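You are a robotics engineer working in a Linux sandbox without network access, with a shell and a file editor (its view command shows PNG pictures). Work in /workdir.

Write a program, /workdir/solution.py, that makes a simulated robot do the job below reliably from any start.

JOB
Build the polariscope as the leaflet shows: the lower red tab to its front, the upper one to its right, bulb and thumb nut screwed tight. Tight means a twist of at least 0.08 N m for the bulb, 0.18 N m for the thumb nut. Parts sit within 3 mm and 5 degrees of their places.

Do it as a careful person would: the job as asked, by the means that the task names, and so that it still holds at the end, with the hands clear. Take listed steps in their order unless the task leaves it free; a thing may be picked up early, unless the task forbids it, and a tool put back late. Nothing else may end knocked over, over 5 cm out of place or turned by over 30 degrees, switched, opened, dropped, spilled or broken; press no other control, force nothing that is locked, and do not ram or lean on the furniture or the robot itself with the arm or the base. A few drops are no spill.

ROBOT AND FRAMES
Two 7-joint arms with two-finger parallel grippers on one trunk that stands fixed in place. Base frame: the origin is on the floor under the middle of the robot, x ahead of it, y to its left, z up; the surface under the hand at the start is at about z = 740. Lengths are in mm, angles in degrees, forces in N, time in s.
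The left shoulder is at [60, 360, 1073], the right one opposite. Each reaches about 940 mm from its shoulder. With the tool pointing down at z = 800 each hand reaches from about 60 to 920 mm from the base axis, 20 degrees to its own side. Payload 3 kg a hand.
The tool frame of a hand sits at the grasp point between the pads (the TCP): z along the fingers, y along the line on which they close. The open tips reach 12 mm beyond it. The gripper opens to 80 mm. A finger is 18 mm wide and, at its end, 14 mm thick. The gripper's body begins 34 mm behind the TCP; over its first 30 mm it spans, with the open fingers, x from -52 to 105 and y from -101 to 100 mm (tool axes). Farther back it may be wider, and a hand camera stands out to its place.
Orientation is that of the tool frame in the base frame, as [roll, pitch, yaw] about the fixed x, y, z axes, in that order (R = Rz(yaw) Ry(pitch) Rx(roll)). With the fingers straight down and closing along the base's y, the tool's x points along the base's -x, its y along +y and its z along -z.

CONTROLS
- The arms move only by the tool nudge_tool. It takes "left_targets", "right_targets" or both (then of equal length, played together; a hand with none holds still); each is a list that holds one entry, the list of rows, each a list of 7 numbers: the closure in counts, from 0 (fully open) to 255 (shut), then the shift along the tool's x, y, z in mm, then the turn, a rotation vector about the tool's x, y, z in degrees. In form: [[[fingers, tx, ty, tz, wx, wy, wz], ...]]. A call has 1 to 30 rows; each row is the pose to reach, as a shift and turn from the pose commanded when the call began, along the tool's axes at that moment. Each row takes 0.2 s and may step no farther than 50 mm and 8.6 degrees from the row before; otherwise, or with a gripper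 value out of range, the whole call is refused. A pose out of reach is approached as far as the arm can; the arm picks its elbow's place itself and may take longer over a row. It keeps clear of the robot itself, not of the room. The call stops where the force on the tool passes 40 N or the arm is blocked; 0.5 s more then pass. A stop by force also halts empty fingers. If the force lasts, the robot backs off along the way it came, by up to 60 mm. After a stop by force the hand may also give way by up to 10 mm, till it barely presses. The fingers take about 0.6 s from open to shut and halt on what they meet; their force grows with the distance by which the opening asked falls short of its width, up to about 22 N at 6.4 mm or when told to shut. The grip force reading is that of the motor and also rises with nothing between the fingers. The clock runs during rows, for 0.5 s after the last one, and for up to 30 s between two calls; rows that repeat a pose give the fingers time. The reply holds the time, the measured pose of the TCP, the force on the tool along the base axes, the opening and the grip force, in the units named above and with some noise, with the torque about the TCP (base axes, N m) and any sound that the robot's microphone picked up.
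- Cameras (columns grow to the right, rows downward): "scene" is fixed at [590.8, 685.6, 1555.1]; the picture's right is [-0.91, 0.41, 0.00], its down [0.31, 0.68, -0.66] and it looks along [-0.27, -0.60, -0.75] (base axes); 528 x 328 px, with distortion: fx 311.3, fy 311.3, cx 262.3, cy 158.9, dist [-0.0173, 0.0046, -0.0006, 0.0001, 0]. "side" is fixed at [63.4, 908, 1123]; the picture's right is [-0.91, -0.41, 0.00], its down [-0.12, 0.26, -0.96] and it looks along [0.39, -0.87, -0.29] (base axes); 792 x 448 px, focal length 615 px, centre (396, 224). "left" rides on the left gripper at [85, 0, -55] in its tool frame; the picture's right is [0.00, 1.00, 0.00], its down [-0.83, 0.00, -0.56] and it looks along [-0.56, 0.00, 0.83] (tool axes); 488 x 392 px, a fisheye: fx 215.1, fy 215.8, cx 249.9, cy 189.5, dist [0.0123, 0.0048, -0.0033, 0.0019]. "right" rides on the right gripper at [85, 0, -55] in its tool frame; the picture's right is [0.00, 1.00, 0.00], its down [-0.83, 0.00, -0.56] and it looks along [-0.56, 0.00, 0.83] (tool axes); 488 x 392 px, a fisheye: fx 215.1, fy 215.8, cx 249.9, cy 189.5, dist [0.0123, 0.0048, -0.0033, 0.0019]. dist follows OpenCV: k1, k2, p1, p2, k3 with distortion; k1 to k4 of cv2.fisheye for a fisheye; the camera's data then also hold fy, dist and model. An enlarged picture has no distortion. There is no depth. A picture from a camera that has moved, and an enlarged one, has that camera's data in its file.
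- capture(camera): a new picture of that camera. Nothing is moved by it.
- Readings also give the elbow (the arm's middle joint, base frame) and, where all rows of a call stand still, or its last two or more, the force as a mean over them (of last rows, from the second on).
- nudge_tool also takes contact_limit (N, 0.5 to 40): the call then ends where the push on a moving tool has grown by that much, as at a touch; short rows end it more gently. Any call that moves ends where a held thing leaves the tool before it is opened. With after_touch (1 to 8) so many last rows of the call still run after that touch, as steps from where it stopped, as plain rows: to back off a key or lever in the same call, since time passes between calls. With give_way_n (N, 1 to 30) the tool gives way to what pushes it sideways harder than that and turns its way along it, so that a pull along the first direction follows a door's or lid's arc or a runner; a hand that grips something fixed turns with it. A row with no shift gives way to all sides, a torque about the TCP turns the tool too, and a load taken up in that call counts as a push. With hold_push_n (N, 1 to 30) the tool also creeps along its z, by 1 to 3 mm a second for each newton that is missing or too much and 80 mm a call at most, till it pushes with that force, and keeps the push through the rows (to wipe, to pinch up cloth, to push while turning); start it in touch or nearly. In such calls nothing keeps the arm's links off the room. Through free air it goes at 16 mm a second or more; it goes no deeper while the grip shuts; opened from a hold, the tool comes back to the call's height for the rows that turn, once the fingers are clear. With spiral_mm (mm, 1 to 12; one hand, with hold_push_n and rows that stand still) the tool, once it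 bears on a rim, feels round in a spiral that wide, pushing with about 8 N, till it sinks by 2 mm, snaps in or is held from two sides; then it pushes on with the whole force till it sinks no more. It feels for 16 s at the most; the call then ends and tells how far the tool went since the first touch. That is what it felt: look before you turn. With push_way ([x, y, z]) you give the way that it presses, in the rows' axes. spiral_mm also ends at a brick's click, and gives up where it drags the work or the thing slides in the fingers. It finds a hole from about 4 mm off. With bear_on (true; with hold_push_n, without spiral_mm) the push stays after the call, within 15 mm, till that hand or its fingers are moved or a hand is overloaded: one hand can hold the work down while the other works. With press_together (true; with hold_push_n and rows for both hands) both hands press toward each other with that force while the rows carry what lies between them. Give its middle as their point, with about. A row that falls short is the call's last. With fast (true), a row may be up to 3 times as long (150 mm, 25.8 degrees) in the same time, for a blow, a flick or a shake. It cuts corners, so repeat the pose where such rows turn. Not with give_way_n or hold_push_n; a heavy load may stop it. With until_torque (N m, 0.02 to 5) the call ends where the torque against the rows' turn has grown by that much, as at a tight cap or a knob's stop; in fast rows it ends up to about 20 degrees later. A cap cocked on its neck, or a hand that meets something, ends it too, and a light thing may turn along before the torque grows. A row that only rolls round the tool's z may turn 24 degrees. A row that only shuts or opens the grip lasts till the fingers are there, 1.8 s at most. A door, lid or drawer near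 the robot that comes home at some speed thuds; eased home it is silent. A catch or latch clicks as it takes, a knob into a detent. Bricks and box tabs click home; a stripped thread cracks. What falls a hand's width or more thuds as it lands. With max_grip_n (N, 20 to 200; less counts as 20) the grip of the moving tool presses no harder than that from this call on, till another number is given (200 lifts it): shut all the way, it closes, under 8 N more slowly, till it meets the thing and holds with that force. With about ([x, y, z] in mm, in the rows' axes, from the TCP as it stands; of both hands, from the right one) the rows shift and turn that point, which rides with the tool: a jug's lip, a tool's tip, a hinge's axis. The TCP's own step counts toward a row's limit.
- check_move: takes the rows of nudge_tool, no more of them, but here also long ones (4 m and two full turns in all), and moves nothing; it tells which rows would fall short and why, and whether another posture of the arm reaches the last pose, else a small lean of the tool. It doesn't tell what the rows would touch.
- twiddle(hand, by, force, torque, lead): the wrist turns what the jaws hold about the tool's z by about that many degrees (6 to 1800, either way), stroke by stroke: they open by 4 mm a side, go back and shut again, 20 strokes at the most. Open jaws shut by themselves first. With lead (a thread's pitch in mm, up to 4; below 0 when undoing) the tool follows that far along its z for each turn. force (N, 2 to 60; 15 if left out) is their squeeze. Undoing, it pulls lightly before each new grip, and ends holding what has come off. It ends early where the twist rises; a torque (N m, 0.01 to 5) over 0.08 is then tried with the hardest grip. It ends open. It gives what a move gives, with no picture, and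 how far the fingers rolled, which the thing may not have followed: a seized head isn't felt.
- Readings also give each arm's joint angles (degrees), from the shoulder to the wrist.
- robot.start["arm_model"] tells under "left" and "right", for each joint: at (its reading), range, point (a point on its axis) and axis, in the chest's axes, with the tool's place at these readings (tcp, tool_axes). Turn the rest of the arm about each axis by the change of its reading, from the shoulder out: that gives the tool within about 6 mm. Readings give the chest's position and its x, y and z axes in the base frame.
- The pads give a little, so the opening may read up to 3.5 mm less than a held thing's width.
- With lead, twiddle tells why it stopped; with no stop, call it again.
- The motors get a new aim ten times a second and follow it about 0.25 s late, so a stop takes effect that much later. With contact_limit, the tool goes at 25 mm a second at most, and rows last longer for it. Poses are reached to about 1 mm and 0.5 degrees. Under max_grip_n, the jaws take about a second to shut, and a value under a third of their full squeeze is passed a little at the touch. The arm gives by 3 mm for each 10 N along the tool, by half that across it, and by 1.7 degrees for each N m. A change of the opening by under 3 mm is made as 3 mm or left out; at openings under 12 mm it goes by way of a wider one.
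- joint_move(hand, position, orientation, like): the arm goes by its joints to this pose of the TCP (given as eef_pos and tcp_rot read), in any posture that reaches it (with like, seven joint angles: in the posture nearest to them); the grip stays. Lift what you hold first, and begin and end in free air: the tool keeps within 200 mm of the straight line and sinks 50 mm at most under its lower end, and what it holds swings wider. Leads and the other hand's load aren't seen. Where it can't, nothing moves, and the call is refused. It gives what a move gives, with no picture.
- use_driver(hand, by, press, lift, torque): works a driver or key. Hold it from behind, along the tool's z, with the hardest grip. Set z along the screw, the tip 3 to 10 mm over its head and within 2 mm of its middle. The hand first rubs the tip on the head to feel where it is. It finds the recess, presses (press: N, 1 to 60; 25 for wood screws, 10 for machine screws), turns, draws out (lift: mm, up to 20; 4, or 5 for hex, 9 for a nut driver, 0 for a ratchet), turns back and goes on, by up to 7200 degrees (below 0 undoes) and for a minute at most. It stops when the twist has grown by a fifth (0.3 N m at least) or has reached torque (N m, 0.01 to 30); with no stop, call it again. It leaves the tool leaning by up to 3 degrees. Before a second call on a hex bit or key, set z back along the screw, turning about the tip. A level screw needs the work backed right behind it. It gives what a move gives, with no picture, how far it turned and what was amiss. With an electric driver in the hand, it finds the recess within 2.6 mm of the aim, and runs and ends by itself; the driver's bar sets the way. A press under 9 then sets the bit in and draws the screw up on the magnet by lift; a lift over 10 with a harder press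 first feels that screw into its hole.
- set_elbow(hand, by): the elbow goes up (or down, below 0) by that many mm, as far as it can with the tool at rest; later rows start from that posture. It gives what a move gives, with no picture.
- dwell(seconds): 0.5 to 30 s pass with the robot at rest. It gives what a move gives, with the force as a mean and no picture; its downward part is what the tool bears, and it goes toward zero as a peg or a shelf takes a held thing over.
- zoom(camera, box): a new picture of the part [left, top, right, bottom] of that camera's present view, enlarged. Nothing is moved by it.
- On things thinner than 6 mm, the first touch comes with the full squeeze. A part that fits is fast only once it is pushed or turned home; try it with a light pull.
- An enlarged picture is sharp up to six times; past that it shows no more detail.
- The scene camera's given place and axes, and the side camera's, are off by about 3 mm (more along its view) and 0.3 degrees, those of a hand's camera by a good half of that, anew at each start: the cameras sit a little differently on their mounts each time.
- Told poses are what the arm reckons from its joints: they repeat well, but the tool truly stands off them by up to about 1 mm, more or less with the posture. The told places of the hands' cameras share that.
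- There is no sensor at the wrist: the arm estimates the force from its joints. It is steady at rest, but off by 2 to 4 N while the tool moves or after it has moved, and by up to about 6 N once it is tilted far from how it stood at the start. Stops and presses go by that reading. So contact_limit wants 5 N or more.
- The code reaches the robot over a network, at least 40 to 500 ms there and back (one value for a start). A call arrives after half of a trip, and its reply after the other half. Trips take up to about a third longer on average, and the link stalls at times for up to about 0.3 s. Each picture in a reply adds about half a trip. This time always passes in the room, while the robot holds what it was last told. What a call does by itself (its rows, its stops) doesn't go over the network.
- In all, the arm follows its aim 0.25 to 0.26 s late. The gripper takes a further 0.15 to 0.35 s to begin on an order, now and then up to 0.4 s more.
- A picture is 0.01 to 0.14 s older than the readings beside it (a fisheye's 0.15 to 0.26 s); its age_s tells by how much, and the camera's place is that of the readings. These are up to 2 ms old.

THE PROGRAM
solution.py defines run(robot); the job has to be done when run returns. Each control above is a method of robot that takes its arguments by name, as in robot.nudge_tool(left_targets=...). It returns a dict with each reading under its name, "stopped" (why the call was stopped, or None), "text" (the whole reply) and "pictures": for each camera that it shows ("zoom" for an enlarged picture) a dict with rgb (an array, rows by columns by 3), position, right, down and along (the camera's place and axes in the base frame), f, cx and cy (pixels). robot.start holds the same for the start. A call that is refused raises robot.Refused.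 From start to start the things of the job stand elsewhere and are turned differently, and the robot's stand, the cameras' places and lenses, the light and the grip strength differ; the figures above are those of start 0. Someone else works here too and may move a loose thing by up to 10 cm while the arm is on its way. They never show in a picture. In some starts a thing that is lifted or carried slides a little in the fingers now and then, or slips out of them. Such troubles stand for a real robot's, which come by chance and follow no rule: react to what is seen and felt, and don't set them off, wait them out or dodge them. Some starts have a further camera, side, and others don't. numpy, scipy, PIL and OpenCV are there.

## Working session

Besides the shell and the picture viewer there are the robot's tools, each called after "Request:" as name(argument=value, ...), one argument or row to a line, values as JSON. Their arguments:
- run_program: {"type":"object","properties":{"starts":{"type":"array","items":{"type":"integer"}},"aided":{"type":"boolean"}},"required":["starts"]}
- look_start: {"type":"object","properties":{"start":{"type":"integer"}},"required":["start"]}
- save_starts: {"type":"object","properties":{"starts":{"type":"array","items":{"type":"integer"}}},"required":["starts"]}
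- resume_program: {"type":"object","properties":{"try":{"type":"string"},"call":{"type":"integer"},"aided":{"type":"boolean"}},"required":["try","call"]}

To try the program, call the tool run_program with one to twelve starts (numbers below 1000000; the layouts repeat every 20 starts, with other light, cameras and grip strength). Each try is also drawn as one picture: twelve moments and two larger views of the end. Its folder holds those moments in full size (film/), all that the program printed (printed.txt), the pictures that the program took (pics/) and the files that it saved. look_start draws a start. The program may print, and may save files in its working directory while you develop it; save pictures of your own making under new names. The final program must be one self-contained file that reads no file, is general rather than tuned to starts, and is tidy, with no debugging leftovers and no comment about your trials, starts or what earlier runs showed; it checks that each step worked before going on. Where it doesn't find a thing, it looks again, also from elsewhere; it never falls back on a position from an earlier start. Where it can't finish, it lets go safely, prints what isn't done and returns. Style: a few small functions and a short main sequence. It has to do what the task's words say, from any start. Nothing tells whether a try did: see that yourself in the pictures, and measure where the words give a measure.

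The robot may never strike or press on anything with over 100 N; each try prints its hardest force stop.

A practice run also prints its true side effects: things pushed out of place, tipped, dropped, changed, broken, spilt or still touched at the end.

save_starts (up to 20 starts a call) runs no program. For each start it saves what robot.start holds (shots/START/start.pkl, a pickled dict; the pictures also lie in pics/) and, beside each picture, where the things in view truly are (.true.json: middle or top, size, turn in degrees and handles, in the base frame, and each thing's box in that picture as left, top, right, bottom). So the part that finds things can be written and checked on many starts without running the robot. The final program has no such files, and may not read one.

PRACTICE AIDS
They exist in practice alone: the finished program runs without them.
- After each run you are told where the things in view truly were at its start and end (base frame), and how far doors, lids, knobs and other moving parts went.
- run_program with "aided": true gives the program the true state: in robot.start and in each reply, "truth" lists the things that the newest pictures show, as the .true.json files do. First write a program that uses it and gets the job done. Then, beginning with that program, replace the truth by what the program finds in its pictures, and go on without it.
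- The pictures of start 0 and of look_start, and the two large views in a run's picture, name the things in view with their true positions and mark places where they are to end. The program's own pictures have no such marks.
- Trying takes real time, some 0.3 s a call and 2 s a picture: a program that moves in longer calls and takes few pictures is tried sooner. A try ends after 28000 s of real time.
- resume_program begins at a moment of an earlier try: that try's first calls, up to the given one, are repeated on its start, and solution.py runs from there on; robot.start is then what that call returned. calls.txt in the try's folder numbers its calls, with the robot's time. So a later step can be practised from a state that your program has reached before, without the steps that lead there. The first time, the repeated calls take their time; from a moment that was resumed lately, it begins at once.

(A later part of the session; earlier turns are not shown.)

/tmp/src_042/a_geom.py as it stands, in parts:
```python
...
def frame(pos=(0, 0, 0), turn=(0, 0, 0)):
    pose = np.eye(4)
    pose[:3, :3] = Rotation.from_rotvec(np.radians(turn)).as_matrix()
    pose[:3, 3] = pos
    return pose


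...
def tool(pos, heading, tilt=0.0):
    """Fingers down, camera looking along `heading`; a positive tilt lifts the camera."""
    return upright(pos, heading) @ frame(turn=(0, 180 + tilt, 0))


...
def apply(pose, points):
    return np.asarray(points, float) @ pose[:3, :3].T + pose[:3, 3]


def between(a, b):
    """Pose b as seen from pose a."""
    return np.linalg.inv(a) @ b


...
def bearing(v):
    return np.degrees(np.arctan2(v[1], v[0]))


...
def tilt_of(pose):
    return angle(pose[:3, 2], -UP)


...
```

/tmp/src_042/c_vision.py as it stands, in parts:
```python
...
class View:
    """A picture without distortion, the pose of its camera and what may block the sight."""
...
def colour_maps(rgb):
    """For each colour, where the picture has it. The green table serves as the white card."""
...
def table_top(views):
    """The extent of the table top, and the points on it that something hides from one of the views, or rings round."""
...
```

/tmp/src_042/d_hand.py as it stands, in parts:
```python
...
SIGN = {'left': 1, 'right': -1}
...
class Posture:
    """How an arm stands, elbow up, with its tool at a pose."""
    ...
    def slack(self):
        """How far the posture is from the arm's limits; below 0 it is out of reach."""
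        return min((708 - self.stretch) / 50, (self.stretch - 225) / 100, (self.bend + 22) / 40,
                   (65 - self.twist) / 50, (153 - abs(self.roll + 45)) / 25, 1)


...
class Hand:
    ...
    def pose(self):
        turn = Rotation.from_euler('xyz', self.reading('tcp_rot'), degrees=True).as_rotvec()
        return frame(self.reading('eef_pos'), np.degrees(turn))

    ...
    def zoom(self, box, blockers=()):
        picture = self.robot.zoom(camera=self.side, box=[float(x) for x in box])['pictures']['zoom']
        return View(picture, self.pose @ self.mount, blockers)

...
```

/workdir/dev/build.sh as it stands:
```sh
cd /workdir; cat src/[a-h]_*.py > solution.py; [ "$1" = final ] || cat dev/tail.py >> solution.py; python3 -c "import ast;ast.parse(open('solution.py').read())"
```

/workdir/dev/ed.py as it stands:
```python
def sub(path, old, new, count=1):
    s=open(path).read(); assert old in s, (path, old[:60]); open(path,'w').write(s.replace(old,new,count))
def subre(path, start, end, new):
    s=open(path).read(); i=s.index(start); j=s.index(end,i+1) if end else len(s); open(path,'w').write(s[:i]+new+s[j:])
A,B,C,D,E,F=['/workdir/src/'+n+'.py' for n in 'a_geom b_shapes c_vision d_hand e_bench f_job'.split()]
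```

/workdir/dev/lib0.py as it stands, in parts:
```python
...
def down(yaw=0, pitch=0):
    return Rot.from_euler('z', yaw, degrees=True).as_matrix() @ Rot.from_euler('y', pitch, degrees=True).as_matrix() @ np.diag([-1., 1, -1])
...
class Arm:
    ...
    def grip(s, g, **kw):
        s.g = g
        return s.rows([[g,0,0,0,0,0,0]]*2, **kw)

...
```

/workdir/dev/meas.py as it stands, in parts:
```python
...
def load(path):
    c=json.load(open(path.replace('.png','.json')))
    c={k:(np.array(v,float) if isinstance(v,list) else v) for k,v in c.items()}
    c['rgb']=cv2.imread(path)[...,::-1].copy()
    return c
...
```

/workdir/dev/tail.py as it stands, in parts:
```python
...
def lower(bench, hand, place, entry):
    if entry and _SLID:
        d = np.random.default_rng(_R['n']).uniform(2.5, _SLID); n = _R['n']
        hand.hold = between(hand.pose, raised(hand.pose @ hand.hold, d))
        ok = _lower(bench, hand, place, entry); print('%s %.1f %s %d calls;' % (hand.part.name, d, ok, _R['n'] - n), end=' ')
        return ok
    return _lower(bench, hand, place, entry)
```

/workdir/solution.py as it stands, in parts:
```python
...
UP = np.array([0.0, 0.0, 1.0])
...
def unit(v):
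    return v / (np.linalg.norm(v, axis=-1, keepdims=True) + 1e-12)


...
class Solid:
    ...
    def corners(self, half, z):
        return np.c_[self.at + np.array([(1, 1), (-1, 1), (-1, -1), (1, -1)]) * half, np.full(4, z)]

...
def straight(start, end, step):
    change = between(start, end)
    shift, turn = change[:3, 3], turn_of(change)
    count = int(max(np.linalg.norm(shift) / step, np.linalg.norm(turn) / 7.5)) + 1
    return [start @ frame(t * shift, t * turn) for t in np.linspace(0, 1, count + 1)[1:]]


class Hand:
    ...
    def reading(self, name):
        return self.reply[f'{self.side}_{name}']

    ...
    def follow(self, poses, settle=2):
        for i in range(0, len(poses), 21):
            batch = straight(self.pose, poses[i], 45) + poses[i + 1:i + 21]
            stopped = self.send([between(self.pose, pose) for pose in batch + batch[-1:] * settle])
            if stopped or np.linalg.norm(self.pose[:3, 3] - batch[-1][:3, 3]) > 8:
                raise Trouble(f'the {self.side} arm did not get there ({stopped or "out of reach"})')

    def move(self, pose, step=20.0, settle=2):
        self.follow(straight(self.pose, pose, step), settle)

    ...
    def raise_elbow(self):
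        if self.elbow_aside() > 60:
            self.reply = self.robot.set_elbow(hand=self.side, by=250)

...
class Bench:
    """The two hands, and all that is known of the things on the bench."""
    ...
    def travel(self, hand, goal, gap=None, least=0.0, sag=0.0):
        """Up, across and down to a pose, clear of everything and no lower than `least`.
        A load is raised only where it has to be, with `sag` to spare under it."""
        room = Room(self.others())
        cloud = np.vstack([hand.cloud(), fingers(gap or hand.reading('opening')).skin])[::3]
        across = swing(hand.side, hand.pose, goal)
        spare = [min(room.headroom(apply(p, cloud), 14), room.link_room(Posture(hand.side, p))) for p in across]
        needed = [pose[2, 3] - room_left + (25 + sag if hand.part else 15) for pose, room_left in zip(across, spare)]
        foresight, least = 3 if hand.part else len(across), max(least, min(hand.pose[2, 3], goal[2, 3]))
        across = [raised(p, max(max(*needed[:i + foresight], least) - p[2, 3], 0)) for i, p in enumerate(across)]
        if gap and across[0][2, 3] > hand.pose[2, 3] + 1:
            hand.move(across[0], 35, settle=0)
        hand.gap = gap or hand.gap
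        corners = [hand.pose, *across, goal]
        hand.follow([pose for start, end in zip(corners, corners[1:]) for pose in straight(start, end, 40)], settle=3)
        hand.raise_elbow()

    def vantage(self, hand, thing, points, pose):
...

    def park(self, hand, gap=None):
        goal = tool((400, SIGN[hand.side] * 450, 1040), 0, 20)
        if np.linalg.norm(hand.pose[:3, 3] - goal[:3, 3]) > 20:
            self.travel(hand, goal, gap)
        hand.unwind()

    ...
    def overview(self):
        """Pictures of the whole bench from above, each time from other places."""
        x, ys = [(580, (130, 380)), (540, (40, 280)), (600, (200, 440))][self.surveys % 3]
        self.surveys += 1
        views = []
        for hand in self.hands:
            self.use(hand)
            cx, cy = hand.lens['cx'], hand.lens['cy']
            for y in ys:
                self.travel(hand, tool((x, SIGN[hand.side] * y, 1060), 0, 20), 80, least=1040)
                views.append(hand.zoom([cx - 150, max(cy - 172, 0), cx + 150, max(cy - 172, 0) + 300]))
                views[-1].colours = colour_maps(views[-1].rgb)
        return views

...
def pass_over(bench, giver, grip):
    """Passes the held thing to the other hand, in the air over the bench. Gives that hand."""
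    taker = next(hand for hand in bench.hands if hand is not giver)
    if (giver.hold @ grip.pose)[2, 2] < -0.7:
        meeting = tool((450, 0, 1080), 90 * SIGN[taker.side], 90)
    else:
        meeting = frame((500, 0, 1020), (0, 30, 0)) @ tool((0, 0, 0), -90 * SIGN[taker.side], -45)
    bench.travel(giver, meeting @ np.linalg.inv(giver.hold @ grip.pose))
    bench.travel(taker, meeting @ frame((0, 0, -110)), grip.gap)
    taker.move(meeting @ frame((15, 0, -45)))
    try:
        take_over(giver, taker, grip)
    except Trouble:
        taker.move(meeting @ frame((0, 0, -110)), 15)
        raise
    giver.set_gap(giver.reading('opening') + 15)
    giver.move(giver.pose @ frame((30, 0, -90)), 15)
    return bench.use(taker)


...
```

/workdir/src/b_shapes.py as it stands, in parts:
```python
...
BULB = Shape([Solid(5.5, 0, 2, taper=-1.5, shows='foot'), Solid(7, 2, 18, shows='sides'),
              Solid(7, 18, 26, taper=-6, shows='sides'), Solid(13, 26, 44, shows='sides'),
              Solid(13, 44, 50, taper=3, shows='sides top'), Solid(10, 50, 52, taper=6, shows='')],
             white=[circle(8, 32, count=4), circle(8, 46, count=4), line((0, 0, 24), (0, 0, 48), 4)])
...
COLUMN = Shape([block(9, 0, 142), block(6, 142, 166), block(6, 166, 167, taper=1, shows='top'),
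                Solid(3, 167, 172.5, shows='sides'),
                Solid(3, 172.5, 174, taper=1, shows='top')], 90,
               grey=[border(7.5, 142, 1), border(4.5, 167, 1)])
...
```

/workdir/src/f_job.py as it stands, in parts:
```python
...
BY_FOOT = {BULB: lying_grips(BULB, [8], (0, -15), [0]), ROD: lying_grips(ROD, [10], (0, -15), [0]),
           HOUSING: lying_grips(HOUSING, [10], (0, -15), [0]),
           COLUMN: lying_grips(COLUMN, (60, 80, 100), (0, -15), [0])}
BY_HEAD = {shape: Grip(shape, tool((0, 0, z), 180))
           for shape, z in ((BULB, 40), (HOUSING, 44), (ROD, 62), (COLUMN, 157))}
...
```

View /workdir/runs/050_start135/film.png

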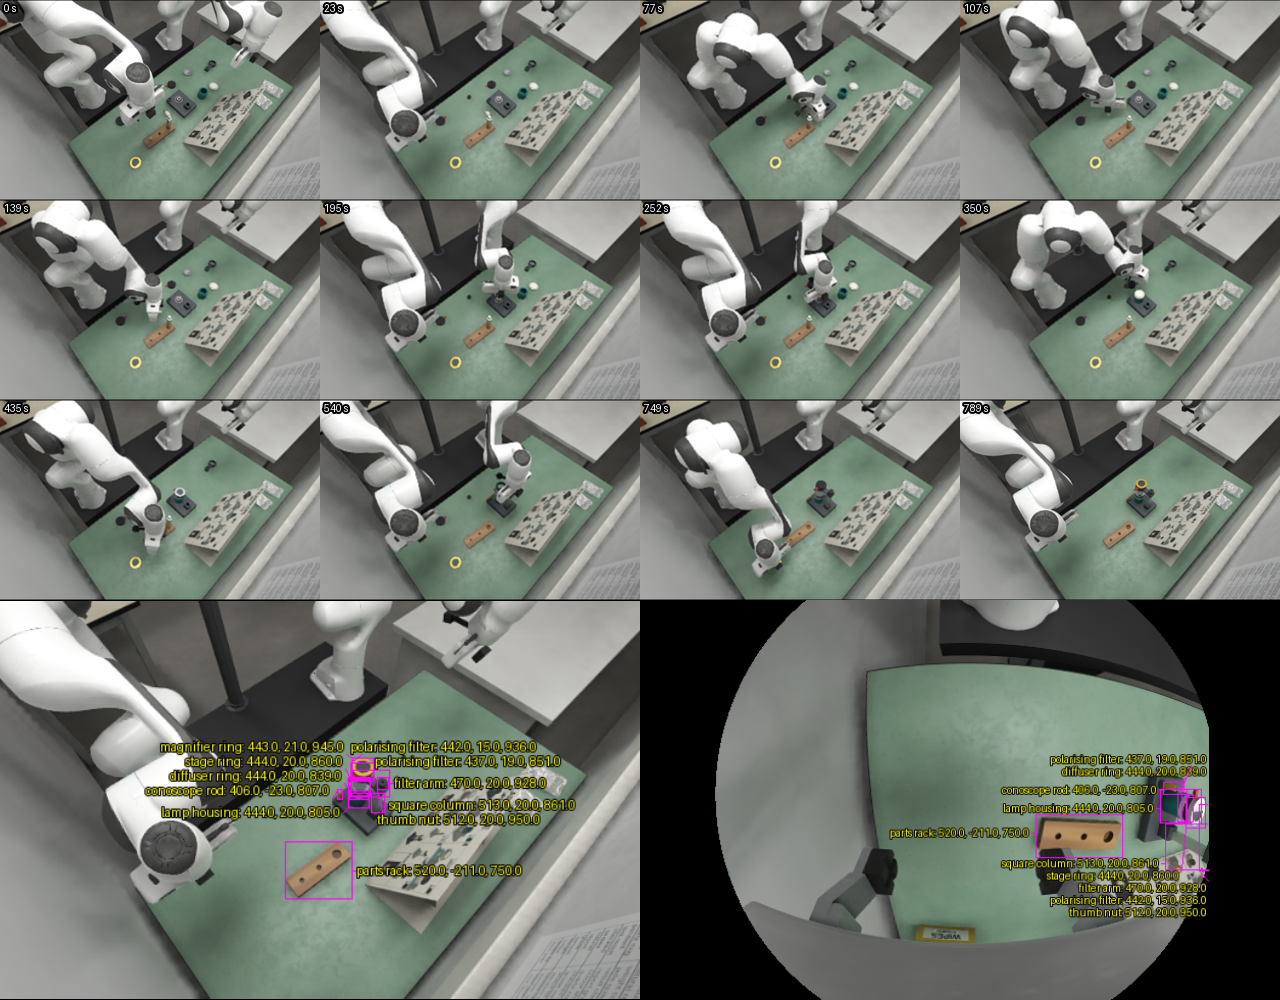

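```bash
cd /workdir && sed -n 1,86p src/a_geom.py | grep -A6 "def tool\|def heading_of\|def tilt_of"; cat > /tmp/m.py <<'E'
import sys; sys.path.insert(0,'dev')
from show import *
for taker in('left','right'):
  giver='right' if taker=='left' else 'left'
  for shape in (BULB,COLUMN):
   for g in BY_FOOT[shape][:1]+BY_FOOT[shape][-1:]:
    hold=np.linalg.inv(g.pose); grip=BY_HEAD[shape]
    for phi,pos in((30,(500,0,1020)),(0,(500,0,1020)),(-30,(550,0,1020)),(-60,(600,0,1040))):
        m=frame(pos,(0,phi,0))@tool((0,0,0),-90*SIGN[taker],-45); G=m@np.linalg.inv(hold@grip.pose)
        a,b=Posture(giver,G),Posture(taker,m)
        print(giver[0],'bulb' if shape is BULB else 'col','%.0f'%tilt_of(g.pose@np.linalg.inv(g.pose)),phi,'z',G[:3,2].round(2),'x',G[:3,0].round(2),'tw %.0f bend %.0f roll %.0f sl %.2f'%(a.twist,a.bend,a.roll,a.slack()),'| taker tw %.0f bend %.0f roll %.0f sl %.2f'%(b.twist,b.bend,b.roll,b.slack()))
  break
L=log('runs/050_start135'); ctx=''
for e in L:
    if e['kind']=='enter': ctx=e['name']
    if e['kind']=='call' and 53<=e['n']<=68 and e['name']!='zoom':
        r=e['reply']; print(e['n'],ctx,e['name'][:5],*[(np.round(r[s+'_joint angles']).astype(int).tolist(),int(r[s+'_elbow'][1])) for s in('right','left')])
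E
python3 /tmp/m.py
```

```text
def tool(pos, heading, tilt=0.0):
    """Fingers down, camera looking along `heading`; a positive tilt lifts the camera."""
    return upright(pos, heading) @ frame(turn=(0, 180 + tilt, 0))


def raised(pose, by):
    return frame((0, 0, by)) @ pose
--
def heading_of(pose):
    return bearing(np.cross(pose[:3, 1], UP))


def tilt_of(pose):
    return angle(pose[:3, 2], -UP)


def wrap(degrees):
    return (degrees + 180) % 360 - 180

r bulb 180 30 z [-0.35  0.71 -0.61] x [-0.35 -0.71 -0.61] tw 59 bend 67 roll -88 sl 0.12 | taker tw 59 bend 67 roll -85 sl 0.12
r bulb 180 0 z [-0.    0.71 -0.71] x [ 0.   -0.71 -0.71] tw 69 bend 41 roll -113 sl -0.07 | taker tw 67 bend 40 roll -108 sl -0.04
r bulb 180 -30 z [ 0.35  0.71 -0.61] x [ 0.35 -0.71 -0.61] tw 86 bend -36 roll 11 sl -0.42 | taker tw 87 bend -34 roll 16 sl -0.45
r bulb 180 -60 z [ 0.61  0.71 -0.35] x [ 0.61 -0.71 -0.35] tw 41 bend -46 roll -49 sl -0.61 | taker tw 36 bend -45 roll -51 sl -0.58
r bulb 180 30 z [-0.25  0.87 -0.43] x [-0.43 -0.5  -0.75] tw 76 bend 68 roll -100 sl -0.21 | taker tw 59 bend 67 roll -85 sl 0.12
r bulb 180 0 z [-0.    0.87 -0.5 ] x [ 0.   -0.5  -0.87] tw 87 bend 51 roll -130 sl -0.43 | taker tw 67 bend 40 roll -108 sl -0.04
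r bulb 180 -30 z [ 0.25  0.87 -0.43] x [ 0.43 -0.5  -0.75] tw 98 bend 53 roll -174 sl -0.65 | taker tw 87 bend -34 roll 16 sl -0.45
r bulb 180 -60 z [ 0.43  0.87 -0.25] x [ 0.75 -0.5  -0.43] tw 116 bend 57 roll -213 sl -1.03 | taker tw 36 bend -45 roll -51 sl -0.58
r col 180 30 z [-0.35  0.71 -0.61] x [-0.35 -0.71 -0.61] tw 59 bend 66 roll -96 sl 0.12 | taker tw 59 bend 67 roll -85 sl 0.12
r col 180 0 z [-0.    0.71 -0.71] x [ 0.   -0.71 -0.71] tw 72 bend 42 roll -123 sl -0.15 | taker tw 67 bend 40 roll -108 sl -0.04
r col 180 -30 z [ 0.35  0.71 -0.61] x [ 0.35 -0.71 -0.61] tw 85 bend -40 roll 3 sl -0.45 | taker tw 87 bend -34 roll 16 sl -0.45
r col 180 -60 z [ 0.61  0.71 -0.35] x [ 0.61 -0.71 -0.35] tw 50 bend -48 roll -45 sl -0.66 | taker tw 36 bend -45 roll -51 sl -0.58
r col 180 30 z [-0.25  0.87 -0.43] x [-0.43 -0.5  -0.75] tw 75 bend 69 roll -102 sl -0.20 | taker tw 59 bend 67 roll -85 sl 0.12
r col 180 0 z [-0.    0.87 -0.5 ] x [ 0.   -0.5  -0.87] tw 87 bend 53 roll -133 sl -0.43 | taker tw 67 bend 40 roll -108 sl -0.04
r col 180 -30 z [ 0.25  0.87 -0.43] x [ 0.43 -0.5  -0.75] tw 97 bend 54 roll -176 sl -0.63 | taker tw 87 bend -34 roll 16 sl -0.45
r col 180 -60 z [ 0.43  0.87 -0.25] x [ 0.75 -0.5  -0.43] tw 114 bend 58 roll -212 sl -0.98 | taker tw 36 bend -45 roll -51 sl -0.58
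53 close_on nudge ([12, 18, 15, 153, -25, 11, 7], -301) ([-6, -20, -6, 142, -6, 78, -9], 365)
54 pass_over nudge ([7, 9, 17, 125, 57, 65, -87], -320) ([-6, -20, -6, 142, -6, 78, -9], 365)
55 pass_over nudge ([7, 9, 17, 125, 57, 65, -87], -320) ([-6, -20, -6, 142, -6, 78, -9], 365)
56 pass_over nudge ([7, 9, 17, 125, 57, 65, -87], -320) ([27, -4, -13, 126, 46, 69, -76], 349)
57 pass_over nudge ([7, 9, 17, 125, 57, 65, -87], -320) ([27, 6, -12, 115, 53, 80, -83], 323)
58 pass_over nudge ([7, 9, 17, 125, 57, 65, -87], -319) ([29, 7, -9, 121, 57, 73, -86], 312)
60 pass_over nudge ([7, 9, 17, 125, 57, 65, -87], -320) ([31, 9, -8, 119, 57, 71, -85], 303)
61 pass_over nudge ([7, 9, 17, 125, 57, 65, -87], -320) ([32, 10, -6, 120, 60, 68, -86], 297)
62 close_on nudge ([7, 9, 17, 125, 57, 65, -87], -320) ([32, 10, -6, 120, 60, 68, -86], 297)
63 close_on nudge ([7, 9, 17, 125, 57, 65, -87], -320) ([32, 10, -6, 120, 60, 68, -86], 297)
64 close_on nudge ([1, 4, 12, 124, 52, 76, -89], -340) ([32, 10, -6, 120, 60, 68, -86], 297)
65 close_on nudge ([-24, -26, 18, 147, 8, 68, -26], -307) ([32, 10, -6, 120, 60, 68, -86], 297)
66 close_on nudge ([-31, -21, 17, 142, 1, 77, -16], -317) ([32, 10, -6, 120, 60, 68, -86], 297)
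67 sight_seat nudge ([-31, -21, 17, 142, 1, 77, -16], -317) ([59, 20, -17, 128, 11, 32, -11], 214)
```

```bash
cd /workdir && cat > dev/wall.py <<'E'
from show import *
import json
def cam(j):
    T=np.eye(4); T[:3,:3]=Rotation.from_matrix(np.transpose([j['right'],j['down'],j['along']])).as_matrix(); T[:3,3]=j['position']; return T
for d in sorted(glob.glob('runs/04[23]_start1*')):
    vs=[]
    for p in sorted(glob.glob(d+'/pics/*zoom.png'))[2:6]:
        j=json.load(open(p[:-3]+'json')); v=View(dict(rgb=cv2.imread(p)[...,::-1].copy(),f=j['f'],cx=j['cx'],cy=j['cy']),cam(j)); v.colours=colour_maps(v.rgb); vs.append(v)
    top,_=table_top(vs); P=top.points
    l=json.load(open(d+'/pics/000_left.json'))['position']; r=json.load(open(d+'/pics/000_right.json'))['position']
    print(int(d.split('start')[1])%20,P.min(0),P.max(0),'cams at start',np.round(l),np.round(r))
E
python3 dev/wall.py
```

```text
12 [ 306. -624.] [996. 666.] cams at start [ 510.  162. 1154.] [ 444. -266. 1072.]
13 [ 306. -678.] [996. 612.] cams at start [ 430.  105. 1140.] [ 376. -282. 1152.]
14 [ 300. -726.] [996. 564.] cams at start [ 319.   63. 1146.] [ 488. -335. 1117.]
15 [ 210. -618.] [894. 660.] cams at start [ 465.  180. 1090.] [ 366. -249. 1098.]
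16 [ 252. -672.] [942. 612.] cams at start [ 481.  172. 1079.] [ 476. -243. 1135.]
17 [ 252. -672.] [942. 618.] cams at start [ 435.   90. 1103.] [ 483. -344. 1139.]
18 [ 258. -618.] [936. 660.] cams at start [ 416.  269. 1104.] [ 539. -210. 1052.]
19 [ 306. -570.] [990. 714.] cams at start [ 510.  280. 1132.] [ 419. -227. 1108.]
0 [ 210. -672.] [894. 612.] cams at start [ 545.  222. 1100.] [ 419. -289. 1086.]
1 [ 204. -672.] [894. 612.] cams at start [ 525.  158. 1131.] [ 443. -299. 1089.]
2 [ 258. -672.] [942. 618.] cams at start [ 414.  183. 1084.] [ 511. -284. 1116.]
3 [ 258. -750.] [942. 510.] cams at start [ 448.   36. 1072.] [ 361. -445. 1048.]
4 [ 354. -726.] [996. 564.] cams at start [ 439.  110. 1150.] [ 340. -402. 1131.]
5 [ 306. -672.] [996. 612.] cams at start [ 514.  162. 1096.] [ 408. -240. 1094.]
6 [ 354. -624.] [996. 660.] cams at start [ 413.  227. 1101.] [ 505. -294. 1109.]
7 [ 354. -618.] [996. 660.] cams at start [ 484.  190. 1060.] [ 515. -263. 1058.]
8 [ 306. -624.] [996. 660.] cams at start [ 449.  268. 1054.] [ 425. -254. 1124.]
9 [ 252. -672.] [942. 612.] cams at start [ 570.  146. 1098.] [ 510. -270. 1077.]
10 [ 258. -720.] [942. 564.] cams at start [ 324.   35. 1146.] [ 468. -406. 1121.]
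11 [ 258. -672.] [942. 612.] cams at start [ 449.  208. 1095.] [ 382. -262. 1101.]
```

View /workdir/runs/050_start139/film.png

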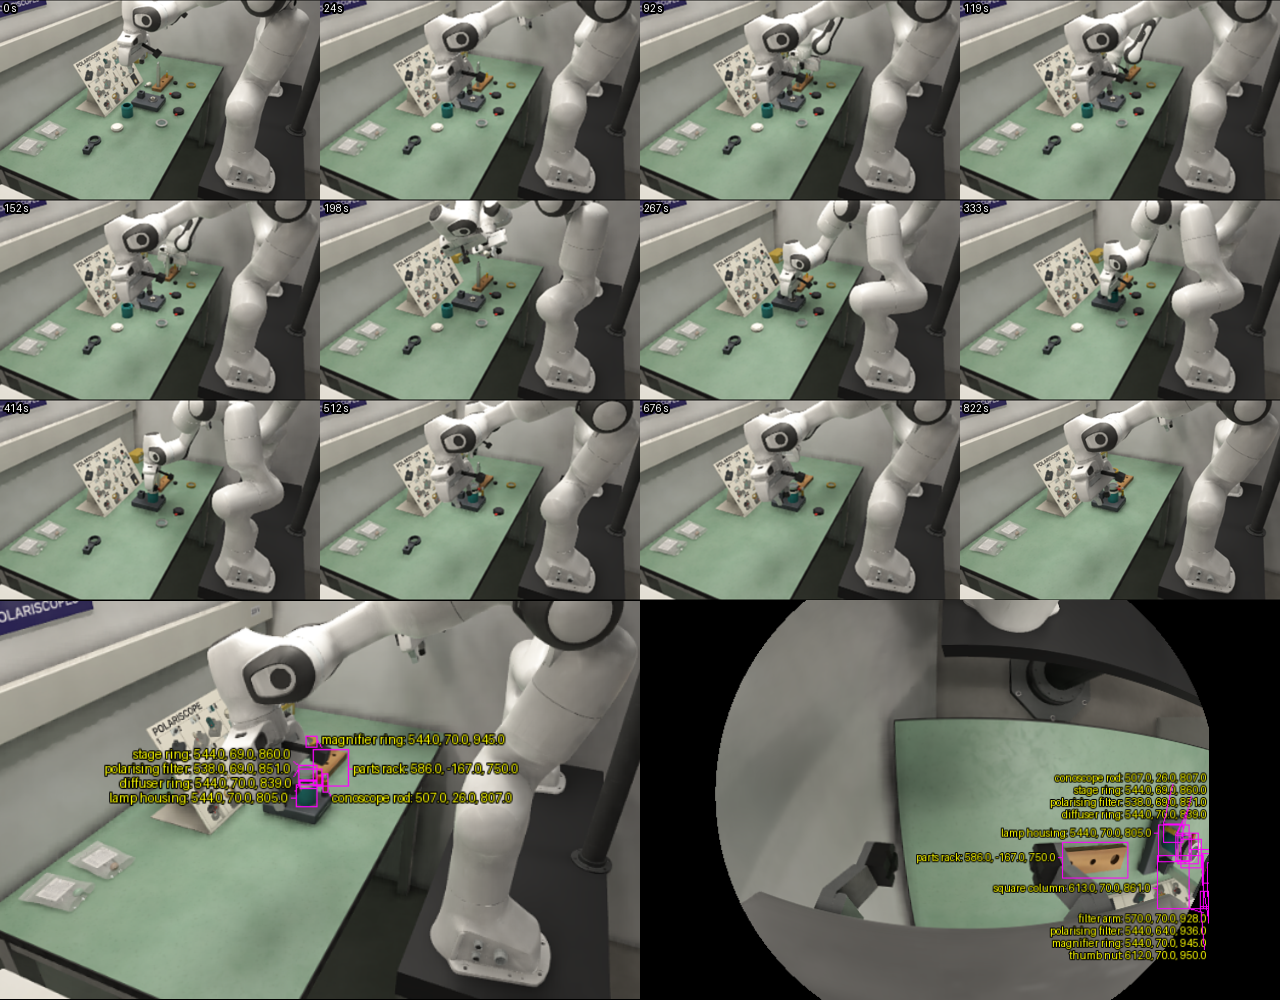

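```bash
cd /workdir && python3 - <<'E'
import sys; sys.path.insert(0,'dev')
from show import *
def show(d,n,s):
    print(d)
    for e in log(d):
        if e['kind']=='call' and n-2<=e['n']<=n+1 and e['name']!='zoom':
            r=e['reply']; print('  ',e['n'],e['name'][:9],len(e['args'].get(s+'_targets',[[]])[0]),np.round(r[s+'_eef_pos']),np.round(r[s+'_tcp_rot']),np.round(r[s+'_joint angles']).astype(int).tolist(),r[s+'_elbow'])
show('runs/050_start140',30,'right'); show('runs/050_start140',107,'right'); show('runs/050_start137',175,'left'); show('runs/050_start134',64,'right')
import collections
for d in sorted(glob.glob('runs/050_*')):
    C=collections.Counter(e['name'] for e in log(d) if e['kind']=='call'); print(d[-3:],C['set_elbow'],C['joint_move'],end=' | ')
E
```

```text
runs/050_start140
   28 nudge_too 2 [ 532. -428.  756.] [180.  -0. 135.] [-27, 28, 14, 138, -25, 16, 55] [267.1, -441.0, 1312.1]
   29 nudge_too 2 [ 532. -428.  796.] [180.  -0. 135.] [-30, 22, 19, 140, -20, 20, 51] [238.1, -433.1, 1337.1]
   30 nudge_too 18 [ 542. -420.  811.] [ 180.    0. -135.] [-49, 25, 37, 138, -34, 26, -28] [224.0, -472.0, 1332.0]
   31 set_elbow 0 [ 542. -420.  811.] [ 180.    0. -135.] [-42, 23, 31, 138, -28, 25, -32] [226.9, -454.2, 1337.1]
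runs/050_start140
   105 set_elbow 0 [466. -10. 873.] [ 180.    0. -135.] [-109, -19, 151, 130, 16, 35, -15] [154.0, -214.1, 1349.1]
   107 nudge_too 20 [ 398. -450. 1040.] [180. -20. 180.] [-135, 34, 128, 141, -25, 84, 11] [10.1, -501.0, 1363.0]
   108 set_elbow 0 [ 398. -449. 1040.] [180. -20. 180.] [-158, 24, 148, 142, -15, 80, 0] [15.0, -426.0, 1390.1]
runs/050_start137
   173 nudge_too 7 [594. -29. 986.] [-180.    0.  180.] [61, 27, -29, 98, 15, 59, 27] [196.0, 199.1, 1323.0]
   175 nudge_too 20 [ 400.  450. 1040.] [180. -20. 180.] [39, -30, -48, 141, -22, 83, 7] [13.0, 477.1, 1374.1]
   176 set_elbow 0 [ 400.  450. 1039.] [-180.  -20.  180.] [23, -24, -33, 142, -15, 80, 0] [17.1, 426.9, 1389.9]
runs/050_start134
   62 nudge_too 2 [ 399. -140.  757.] [ 180.    0. -136.] [22, 22, 6, 152, -20, 6, 4] [235.9, -278.1, 1335.0]
   63 nudge_too 5 [ 398. -140.  781.] [ 180.    0. -136.] [19, 17, 10, 153, -17, 10, 2] [216.2, -290.9, 1352.0]
   64 nudge_too 23 [ 491.  -25. 1002.] [ 141.   38. -117.] [-52, 41, 83, 129, 16, 45, -61] [258.2, -479.9, 1302.9]
   65 set_elbow 0 [ 491.  -25. 1003.] [ 141.   37. -117.] [-27, 13, 53, 126, 50, 60, -83] [197.1, -355.1, 1369.1]
132 3 0 | 133 3 0 | 134 7 0 | 135 7 0 | 136 4 0 | 137 1 0 | 138 5 0 | 139 8 0 | 140 12 1 | 141 10 0 | 
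```

```bash
cd /workdir && cat > /tmp/e2.py <<'E'
import sys; sys.path.insert(0,'dev')
from ed import *
sub(E,'''        hand.follow([pose for start, end in zip(corners, corners[1:]) for pose in straight(start, end, 40)], settle=3)
        hand.raise_elbow()
''','''        path = [pose for start, end in zip(corners, corners[1:]) for pose in straight(start, end, 40)]
        for leg in np.array_split(path, len(path) // 13 + 1):
            hand.follow(list(leg), settle=3)
            hand.raise_elbow()
''')
sub(E,'''    def park(self, hand, gap=None):
        goal = tool((400, SIGN[hand.side] * 450, 1040), 0, 20)
''','''    def outward(self, hand, y):
        """So far to a hand's own side, but well short of the table's edge, where a wall may stand."""
        edge = 520 if self.top is None else (SIGN[hand.side] * self.top.points[:, 1]).max()
        return SIGN[hand.side] * min(y, max(edge - 130, 380))

    def park(self, hand, gap=None):
        goal = tool((400, self.outward(hand, 450), 1040), 0, 20)
''')
sub(E,"tool((x, SIGN[hand.side] * y, 1060), 0, 20)","tool((x, self.outward(hand, y), 1060), 0, 20)")
sub(A,'''def wrap(degrees):''','''def plumb(pose):
    """The nearest pose with the fingers straight down."""
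    return pose @ frame(turn=tilt_of(pose) * unit(np.cross(pose[2, :3], UP)))


def wrap(degrees):''')
sub(F,'''    bench.travel(giver, meeting @ np.linalg.inv(giver.hold @ grip.pose))
''','''    offer = meeting @ np.linalg.inv(giver.hold @ grip.pose)
    bench.travel(giver, plumb(offer))
    bench.travel(giver, offer)
''')
E
python3 /tmp/e2.py; grep -n "park(" src/*.py; sh dev/build.sh; cat >> solution.py <<'E'
def _run(robot):
    bench = Bench(robot); left, right = bench.hands
    for h in bench.hands: bench.park(h)
    worst = [0]
    for h in bench.hands:
        def send(*a, h=h, **k):
            r = Hand.send(h, *a, **k); worst[0] = max(worst[0], abs(h.reading('elbow')[1])); return r
        h.send = send
    for giver, taker in ((right, left), (left, right)):
        s = SIGN[giver.side]
        for heading, tilt in ((-45, 0), (45, 0), (-110, 0), (-20, -15), (90, -15)):
            hold = np.linalg.inv(BY_FOOT[BULB][tilt != 0].pose)
            meeting = frame((500, 0, 1020), (0, 30, 0)) @ tool((0, 0, 0), -90 * SIGN[taker.side], -45)
            offer = meeting @ np.linalg.inv(hold @ BY_HEAD[BULB].pose); out = []
            for two in (0, 1):
                start = tool((365, s * 100, 850), -s * heading, tilt)
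                if Posture(giver.side, start).slack() < 0: out.append('x'); continue
                bench.travel(giver, start, 40, least=1000); worst[0] = 0
                try:
                    if two: bench.travel(giver, plumb(offer))
                    bench.travel(giver, offer); a = worst[0]; worst[0] = 0
                    bench.park(giver); out.append((a, worst[0]))
                except Trouble as e: out.append(str(e)); bench.park(giver)
            print(giver.side, heading, tilt, out, round(tilt_of(plumb(offer)), 1))
E
```

```text
src/e_bench.py:162:    def park(self, hand, gap=None):
src/e_bench.py:173:                self.park(other)
src/f_job.py:577:        bench.park(hand)
src/f_job.py:595:        bench.park(hand)
```

Request:
run_program(
  starts=[123],
)

```text
start 123: the program ran to its end; ended at 489 s after 177 calls; force stops 0; side effects: none; picture: runs/051_start123/film.png
truly, at the start (base frame, mm): lamp housing middle [712.0, 78.0, 771.0], turned -90.0 degrees; diffuser ring middle [686.0, 216.0, 749.0], turned -24.0 degrees; polarising filter middle [644.0, -10.0, 749.0], turned 173.0 degrees; stage ring middle [443.0, 200.0, 746.0], turned 118.0 degrees; conoscope rod middle [596.0, -425.0, 779.0], turned -74.0 degrees; square column middle [560.0, -305.0, 833.0], turned -74.0 degrees; filter arm middle [342.0, 196.0, 753.0], turned -160.0 degrees; polarising filter middle [539.0, 30.0, 749.0], turned -58.0 degrees; magnifier ring middle [397.0, -419.0, 746.0], turned 168.0 degrees; bulb middle [579.0, -368.0, 772.0], turned -74.0 degrees; thumb nut middle [458.0, -492.0, 748.0], turned -70.0 degrees; parts rack middle [579.0, -368.0, 750.0], turned -74.0 degrees; polariscope base middle [520.0, -130.0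, 775.0], turned -90.0 degrees; leaflet middle [799.0, -219.0, 873.0], turned -89.0 degrees
truly, at the end (base frame, mm): lamp housing middle [712.0, 78.0, 771.0], turned -90.0 degrees; diffuser ring middle [686.0, 216.0, 749.0], turned -24.0 degrees; polarising filter middle [644.0, -10.0, 749.0], turned 173.0 degrees; stage ring middle [443.0, 200.0, 746.0], turned 118.0 degrees; conoscope rod middle [596.0, -425.0, 779.0], turned -74.0 degrees; square column middle [560.0, -305.0, 833.0], turned -74.0 degrees; filter arm middle [342.0, 196.0, 753.0], turned -160.0 degrees; polarising filter middle [539.0, 30.0, 749.0], turned -58.0 degrees; magnifier ring middle [397.0, -419.0, 746.0], turned 168.0 degrees; bulb middle [579.0, -368.0, 772.0], turned -74.0 degrees; thumb nut middle [458.0, -492.0, 748.0], turned -70.0 degrees; parts rack middle [579.0, -368.0, 750.0], turned -74.0 degrees; polariscope base middle [520.0, -130.0, 775.0], turned -90.0 degrees
right -45 0 [(317.0, 344.0), (321.0, 336.1)] 0.0
right 45 0 [(327.0, 320.1), (330.0, 312.0)] 0.0
right -110 0 ['x', 'x'] 0.0
right -20 -15 ['the right arm did not get there (out of reach)', (489.0, 302.0)] 0.0
right 90 -15 [(316.9, 354.0), (315.1, 366.1)] 0.0
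left -45 0 [(315.9, 368.1), (349.2, 315.1)] 0.0
left 45 0 [(325.0, 326.0), (328.9, 320.8)] 0.0
left -110 0 ['x', 'x'] 0.0
left -20 -15 [(590.8, 498.1), (389.9, 359.1)] 0.0
left 90 -15 [(304.0, 388.0), (314.9, 375.0)] 0.0
```

```bash
cd /workdir && cat > /tmp/m.py <<'E'
import sys; sys.path.insert(0,'dev')
from show import *
taker,giver='left','right'; R=[]
for phi in(30,40,50,60):
 for pos in[(x,0,z) for x in(450,500,550,600) for z in(1020,1060)]:
  for t in(45,52):
    out=[]
    for shape in (BULB,COLUMN):
      for g in BY_FOOT[shape][:1]+BY_FOOT[shape][-1:]:
        m=frame(pos,(0,phi,0))@tool((0,0,0),-90*SIGN[taker],-t); G=m@np.linalg.inv(np.linalg.inv(g.pose)@BY_HEAD[shape].pose)
        out.append(Posture(giver,G))
    out.append(Posture(taker,m)); out.append(Posture(taker,m@frame((0,0,-110))))
    R.append((min(p.slack() for p in out),phi,pos,t,[int(p.twist) for p in out],[int(p.bend) for p in out],[int(p.stretch) for p in out],out[0].links[0].round()))
for r in sorted(R,key=lambda r:-r[0])[:10]+[r for r in R if r[1]==30 and r[2]==(500,0,1020)]: print(round(r[0],2),*r[1:])
E
python3 /tmp/m.py
```

```text
0.06 30 (600, 0, 1060) 52 [46, 62, 45, 61, 61, 56] [78, 74, 76, 75, 74, 85] [584, 554, 548, 541, 572, 596] [ 673. -155. 1187.]
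0.06 40 (600, 0, 1060) 52 [47, 62, 46, 61, 61, 57] [88, 82, 86, 82, 82, 93] [604, 568, 565, 554, 588, 619] [ 694. -155. 1172.]
0.04 40 (600, 0, 1020) 52 [48, 62, 46, 62, 62, 57] [85, 79, 83, 80, 79, 90] [598, 564, 560, 551, 584, 612] [ 694. -155. 1132.]
0.04 30 (600, 0, 1020) 52 [47, 63, 46, 62, 62, 56] [75, 72, 73, 73, 72, 83] [577, 550, 543, 538, 567, 587] [ 673. -155. 1147.]
0.04 50 (600, 0, 1060) 52 [50, 63, 47, 62, 63, 59] [97, 88, 95, 89, 88, 100] [622, 580, 580, 566, 602, 639] [ 712. -155. 1154.]
0.03 50 (600, 0, 1020) 52 [50, 63, 47, 62, 63, 58] [94, 86, 92, 87, 87, 97] [617, 578, 576, 564, 599, 634] [ 712. -155. 1114.]
0.03 40 (550, 0, 1060) 52 [49, 63, 47, 62, 63, 57] [84, 79, 82, 79, 78, 90] [560, 523, 519, 509, 544, 575] [ 644. -155. 1172.]
0.03 30 (550, 0, 1060) 52 [47, 63, 47, 63, 63, 57] [75, 72, 73, 72, 71, 83] [540, 510, 502, 497, 529, 551] [ 623. -155. 1187.]
0.01 50 (550, 0, 1060) 52 [50, 64, 48, 63, 64, 59] [93, 85, 91, 86, 85, 96] [577, 536, 534, 521, 558, 595] [ 662. -155. 1154.]
0.01 40 (550, 0, 1020) 52 [49, 64, 48, 63, 64, 57] [81, 77, 79, 77, 76, 87] [554, 520, 514, 506, 540, 567] [ 644. -155. 1132.]
-0.21 30 (500, 0, 1020) 45 [58, 75, 59, 75, 58, 51] [67, 67, 66, 68, 67, 79] [475, 450, 438, 437, 494, 520] [ 563. -172. 1130.]
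-0.05 30 (500, 0, 1020) 52 [50, 67, 50, 66, 66, 58] [68, 67, 67, 67, 66, 78] [489, 462, 452, 449, 481, 497] [ 573. -155. 1147.]
```

```bash
cd /workdir && sh dev/build.sh; cat >> solution.py <<'E'
def _run(robot):
    bench = Bench(robot); left, right = bench.hands
    for h in bench.hands: bench.park(h)
    worst = [0]
    for h in bench.hands:
        def send(*a, h=h, **k):
            r = Hand.send(h, *a, **k); worst[0] = max(worst[0], abs(h.reading('elbow')[1])); return r
        h.send = send
    for giver, taker in ((right, left), (left, right)):
        s = SIGN[giver.side]
        for heading, tilt, shape in ((-20, -15, BULB), (20, -15, COLUMN), (-45, 0, BULB), (135, -15, BULB)):
            hold = np.linalg.inv(BY_FOOT[shape][-(tilt != 0)].pose); out = []
            for pos, phi, t in (((500, 0, 1020), 30, 45), ((550, 0, 1040), 35, 50)):
                meeting = frame(pos, (0, phi, 0)) @ tool((0, 0, 0), -90 * SIGN[taker.side], -t)
                offer = meeting @ np.linalg.inv(hold @ BY_HEAD[shape].pose)
                start = tool((365, s * 100, 850), -s * heading, tilt)
                if Posture(giver.side, start).slack() < 0: out.append('x'); continue
                bench.travel(giver, start, 40, least=1000); o = []
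                try:
                    for step in (lambda: bench.travel(giver, plumb(offer)), lambda: bench.travel(giver, offer), lambda: bench.park(giver)):
                        worst[0] = 0; step(); o.append(int(worst[0]))
                    if tilt == 0:
                        worst[0] = 0; bench.travel(taker, meeting @ frame((0, 0, -110))); taker.move(meeting); bench.park(taker); o.append(('taker', int(worst[0])))
                except Trouble as e: o.append(str(e)); bench.park(giver)
                out.append(o)
            print(giver.side, heading, tilt, out)
E
```

```text
(no output)
```

Request:
run_program(
  starts=[123],
)

```text
start 123: the program ran to its end; ended at 619 s after 220 calls; force stops 0; side effects: none; picture: runs/052_start123/film.png
truly, at the start (base frame, mm): lamp housing middle [712.0, 78.0, 771.0], turned -90.0 degrees; diffuser ring middle [686.0, 216.0, 749.0], turned -24.0 degrees; polarising filter middle [644.0, -10.0, 749.0], turned 173.0 degrees; stage ring middle [443.0, 200.0, 746.0], turned 118.0 degrees; conoscope rod middle [596.0, -425.0, 779.0], turned -74.0 degrees; square column middle [560.0, -305.0, 833.0], turned -74.0 degrees; filter arm middle [342.0, 196.0, 753.0], turned -160.0 degrees; polarising filter middle [539.0, 30.0, 749.0], turned -58.0 degrees; magnifier ring middle [397.0, -419.0, 746.0], turned 168.0 degrees; bulb middle [579.0, -368.0, 772.0], turned -74.0 degrees; thumb nut middle [458.0, -492.0, 748.0], turned -70.0 degrees; parts rack middle [579.0, -368.0, 750.0], turned -74.0 degrees; polariscope base middle [520.0, -130.0, 775.0], turned -90.0 degrees; leaflet middle [799.0, -219.0, 873.0], turned -89.0 degrees
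truly, at the end (base frame, mm): lamp housing middle [712.0, 78.0, 771.0], turned -90.0 degrees; diffuser ring middle [686.0, 216.0, 749.0], turned -24.0 degrees; polarising filter middle [644.0, -10.0, 749.0], turned 173.0 degrees; stage ring middle [443.0, 200.0, 746.0], turned 118.0 degrees; conoscope rod middle [596.0, -425.0, 779.0], turned -74.0 degrees; square column middle [560.0, -305.0, 833.0], turned -74.0 degrees; filter arm middle [342.0, 196.0, 753.0], turned -160.0 degrees; polarising filter middle [539.0, 30.0, 749.0], turned -58.0 degrees; magnifier ring middle [397.0, -419.0, 746.0], turned 168.0 degrees; bulb middle [579.0, -368.0, 772.0], turned -74.0 degrees; thumb nut middle [458.0, -492.0, 748.0], turned -70.0 degrees; parts rack middle [579.0, -368.0, 750.0], turned -74.0 degrees; polariscope base middle [520.0, -130.0, 775.0], turned -90.0 degrees
right -20 -15 [[320, 367, 322], [335, 369, 323]]
right 20 -15 [[324, 376, 319], [311, 346, 322]]
right -45 0 [[307, 327, 322, ('taker', 404)], [319, 386, 330, ('taker', 398)]]
right 135 -15 [[311, 315, 381], [308, 301, 371]]
left -20 -15 [[310, 339, 301], [341, 398, 320]]
left 20 -15 [[426, 495, 318], [324, 292, 484]]
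left -45 0 [[310, 345, 328, ('taker', 378)], [335, 382, 328, ('taker', 369)]]
left 135 -15 [[311, 315, 365], [307, 307, 356]]
```

```bash
cd /workdir && cat > dev/aside.py <<'E'
from show import *
for d in sorted(sum([glob.glob('runs/%s_*'%a) for a in sys.argv[1:]],[])):
    L=log(d); base=None; cur=None; ctx=None; out={}; base0=None
    for e in L:
        if e['kind']=='enter':
            if e['name']=='install': cur=e['what'][0]
            if e['name'] in('check','sight_seat','set_right'): ctx=e['name']
            if e['name']=='take': ctx=None
        if e['kind']=='fit':
            if e['shape']=='BASE':
                base=e['after']; base0=base if base0 is None else base0
            elif ctx in('check','sight_seat') and cur in('column','filter arm','thumb nut','upper filter','magnifier') and e['pivot'] is None or ctx=='sight_seat' and e['shape']=='ARM' and cur=='upper filter':
                P=between(base,e['after']); p=apply(P,(-70,0,0)) if e['shape']=='ARM' else P[:3,3]
                if e['shape']=='COLUMN': p=apply(P,(0,0,150))
                nom=(45,0) if e['shape'] in('COLUMN','NUT') else (-25,0)
                out.setdefault(e['shape'][:3].lower(),[]).append('%+.1f%+.1f'%tuple(p[:2]-nom))
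    print(d[-3:],'base %+.1f%+.1f %.1f'%(*(base-base0)[:2,3],bearing(base[:3,0])),' '.join(k+' '+','.join(v) for k,v in out.items()))
E
python3 dev/aside.py 050 047; grep -n -i "place\|mark" start0/pics/000_scene.json | head; ls shots/0 shots/0/pics; python3 -c "
import json,glob
for t in json.load(open(glob.glob('/workdir/shots/0/pics/*scene.true.json')[0]))[:3]: print(t)"
```

```text
123 base +0.5+0.5 -0.1 col -0.9-0.5 arm -2.4-0.5,-1.0-0.1 nut -1.8-0.8 fil -1.5-0.1,-2.3-0.6 mag -2.0+0.2
t64 base -0.1+0.1 0.0 col -0.3-0.0 arm -1.0-0.2,-1.6-0.4 nut -1.7-0.9 fil -1.3-0.8,-1.5-0.9 mag -1.0-0.5
t68 base -1.4+0.7 0.1 col -0.5-0.5 arm -1.2-1.5,-0.4-1.8 nut -2.1-0.7 fil -0.7-0.1,-1.4+0.4 mag -1.7+0.5
132 base +0.8-0.8 0.0 col -0.7+0.1 arm -2.1+0.8,-1.8-0.1 nut -1.7+0.9 fil -1.9+0.0,-1.2-0.4 mag -1.1-0.1
133 base +0.3-0.2 0.2 col -0.5+0.1 arm -2.4-0.1,-1.3-0.3 nut -1.4-0.2 fil -1.3+0.1,-0.9-0.4 mag -0.6+0.3
134 base -0.4+0.4 -0.4 col -0.4-0.2 arm -1.5-0.5,-1.1-1.0 nut -2.1-0.0 fil -0.9-0.6,-0.9+0.0 mag -0.8+0.1
135 base -1.5+0.1 -0.1 col -0.5+0.0 arm -1.1+0.1,-1.1+0.4 nut -1.0+0.4 fil -1.7+0.6,-1.6+0.9 mag -1.7+0.4
136 base -0.4+0.4 0.2 col -0.5-0.4 arm -2.2-0.6,-1.5-1.1 nut -1.4-0.6 fil -0.8+0.0,-0.8-0.6 mag -0.8-0.1
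137 base +0.1+0.7 -0.4 col -0.7-0.4 arm -1.6-0.5,-0.8-1.2 nut -0.8-1.0 fil -1.2+0.2,-1.1-0.6 mag -0.8+0.3
138 base -1.0+1.0 -0.0 col -0.7-0.6 arm -1.9-2.1,-2.1-1.3 nut -2.3-1.0 fil -2.2-0.2 mag -3.0+0.0
139 base -0.6+1.6 -0.1 col -0.3-0.6 arm -0.9-1.6,-0.1-1.8 nut -1.0-0.4 fil -1.2+0.1,-1.1+0.0 mag -1.3-0.1
140 base -0.5+0.5 -0.6 col -0.6-0.5 arm -2.4-0.2,-0.1-2.4 nut -1.2-0.5 fil -0.7-0.4,-0.5-0.3 mag -0.1-0.3
141 base -0.0+0.0 -0.0 col -0.3-0.1 arm -1.5-0.1,-1.1-0.8 nut -1.3-0.3 fil -0.9-0.3,-0.5+0.6 mag -0.4+0.5
shots/0:
pics
start.pkl

shots/0/pics:
000_left.json
000_left.png
000_left.true.json
000_right.json
000_right.png
000_right.true.json
000_scene.json
000_scene.png
000_scene.true.json
000_side.json
000_side.png
000_side.true.jsonTraceback (most recent call last):
  File "<string>", line 3, in <module>
    for t in json.load(open(glob.glob('/workdir/shots/0/pics/*scene.true.json')[0]))[:3]: print(t)
             ~~~~~~~~~~~~~~~~~~~~~~~~~~~~~~~~~~~~~~~~~~~~~~~~~~~~~~~~~~~~~~~~~~~~~~~^^^^
KeyError: slice(None, 3, None)
```

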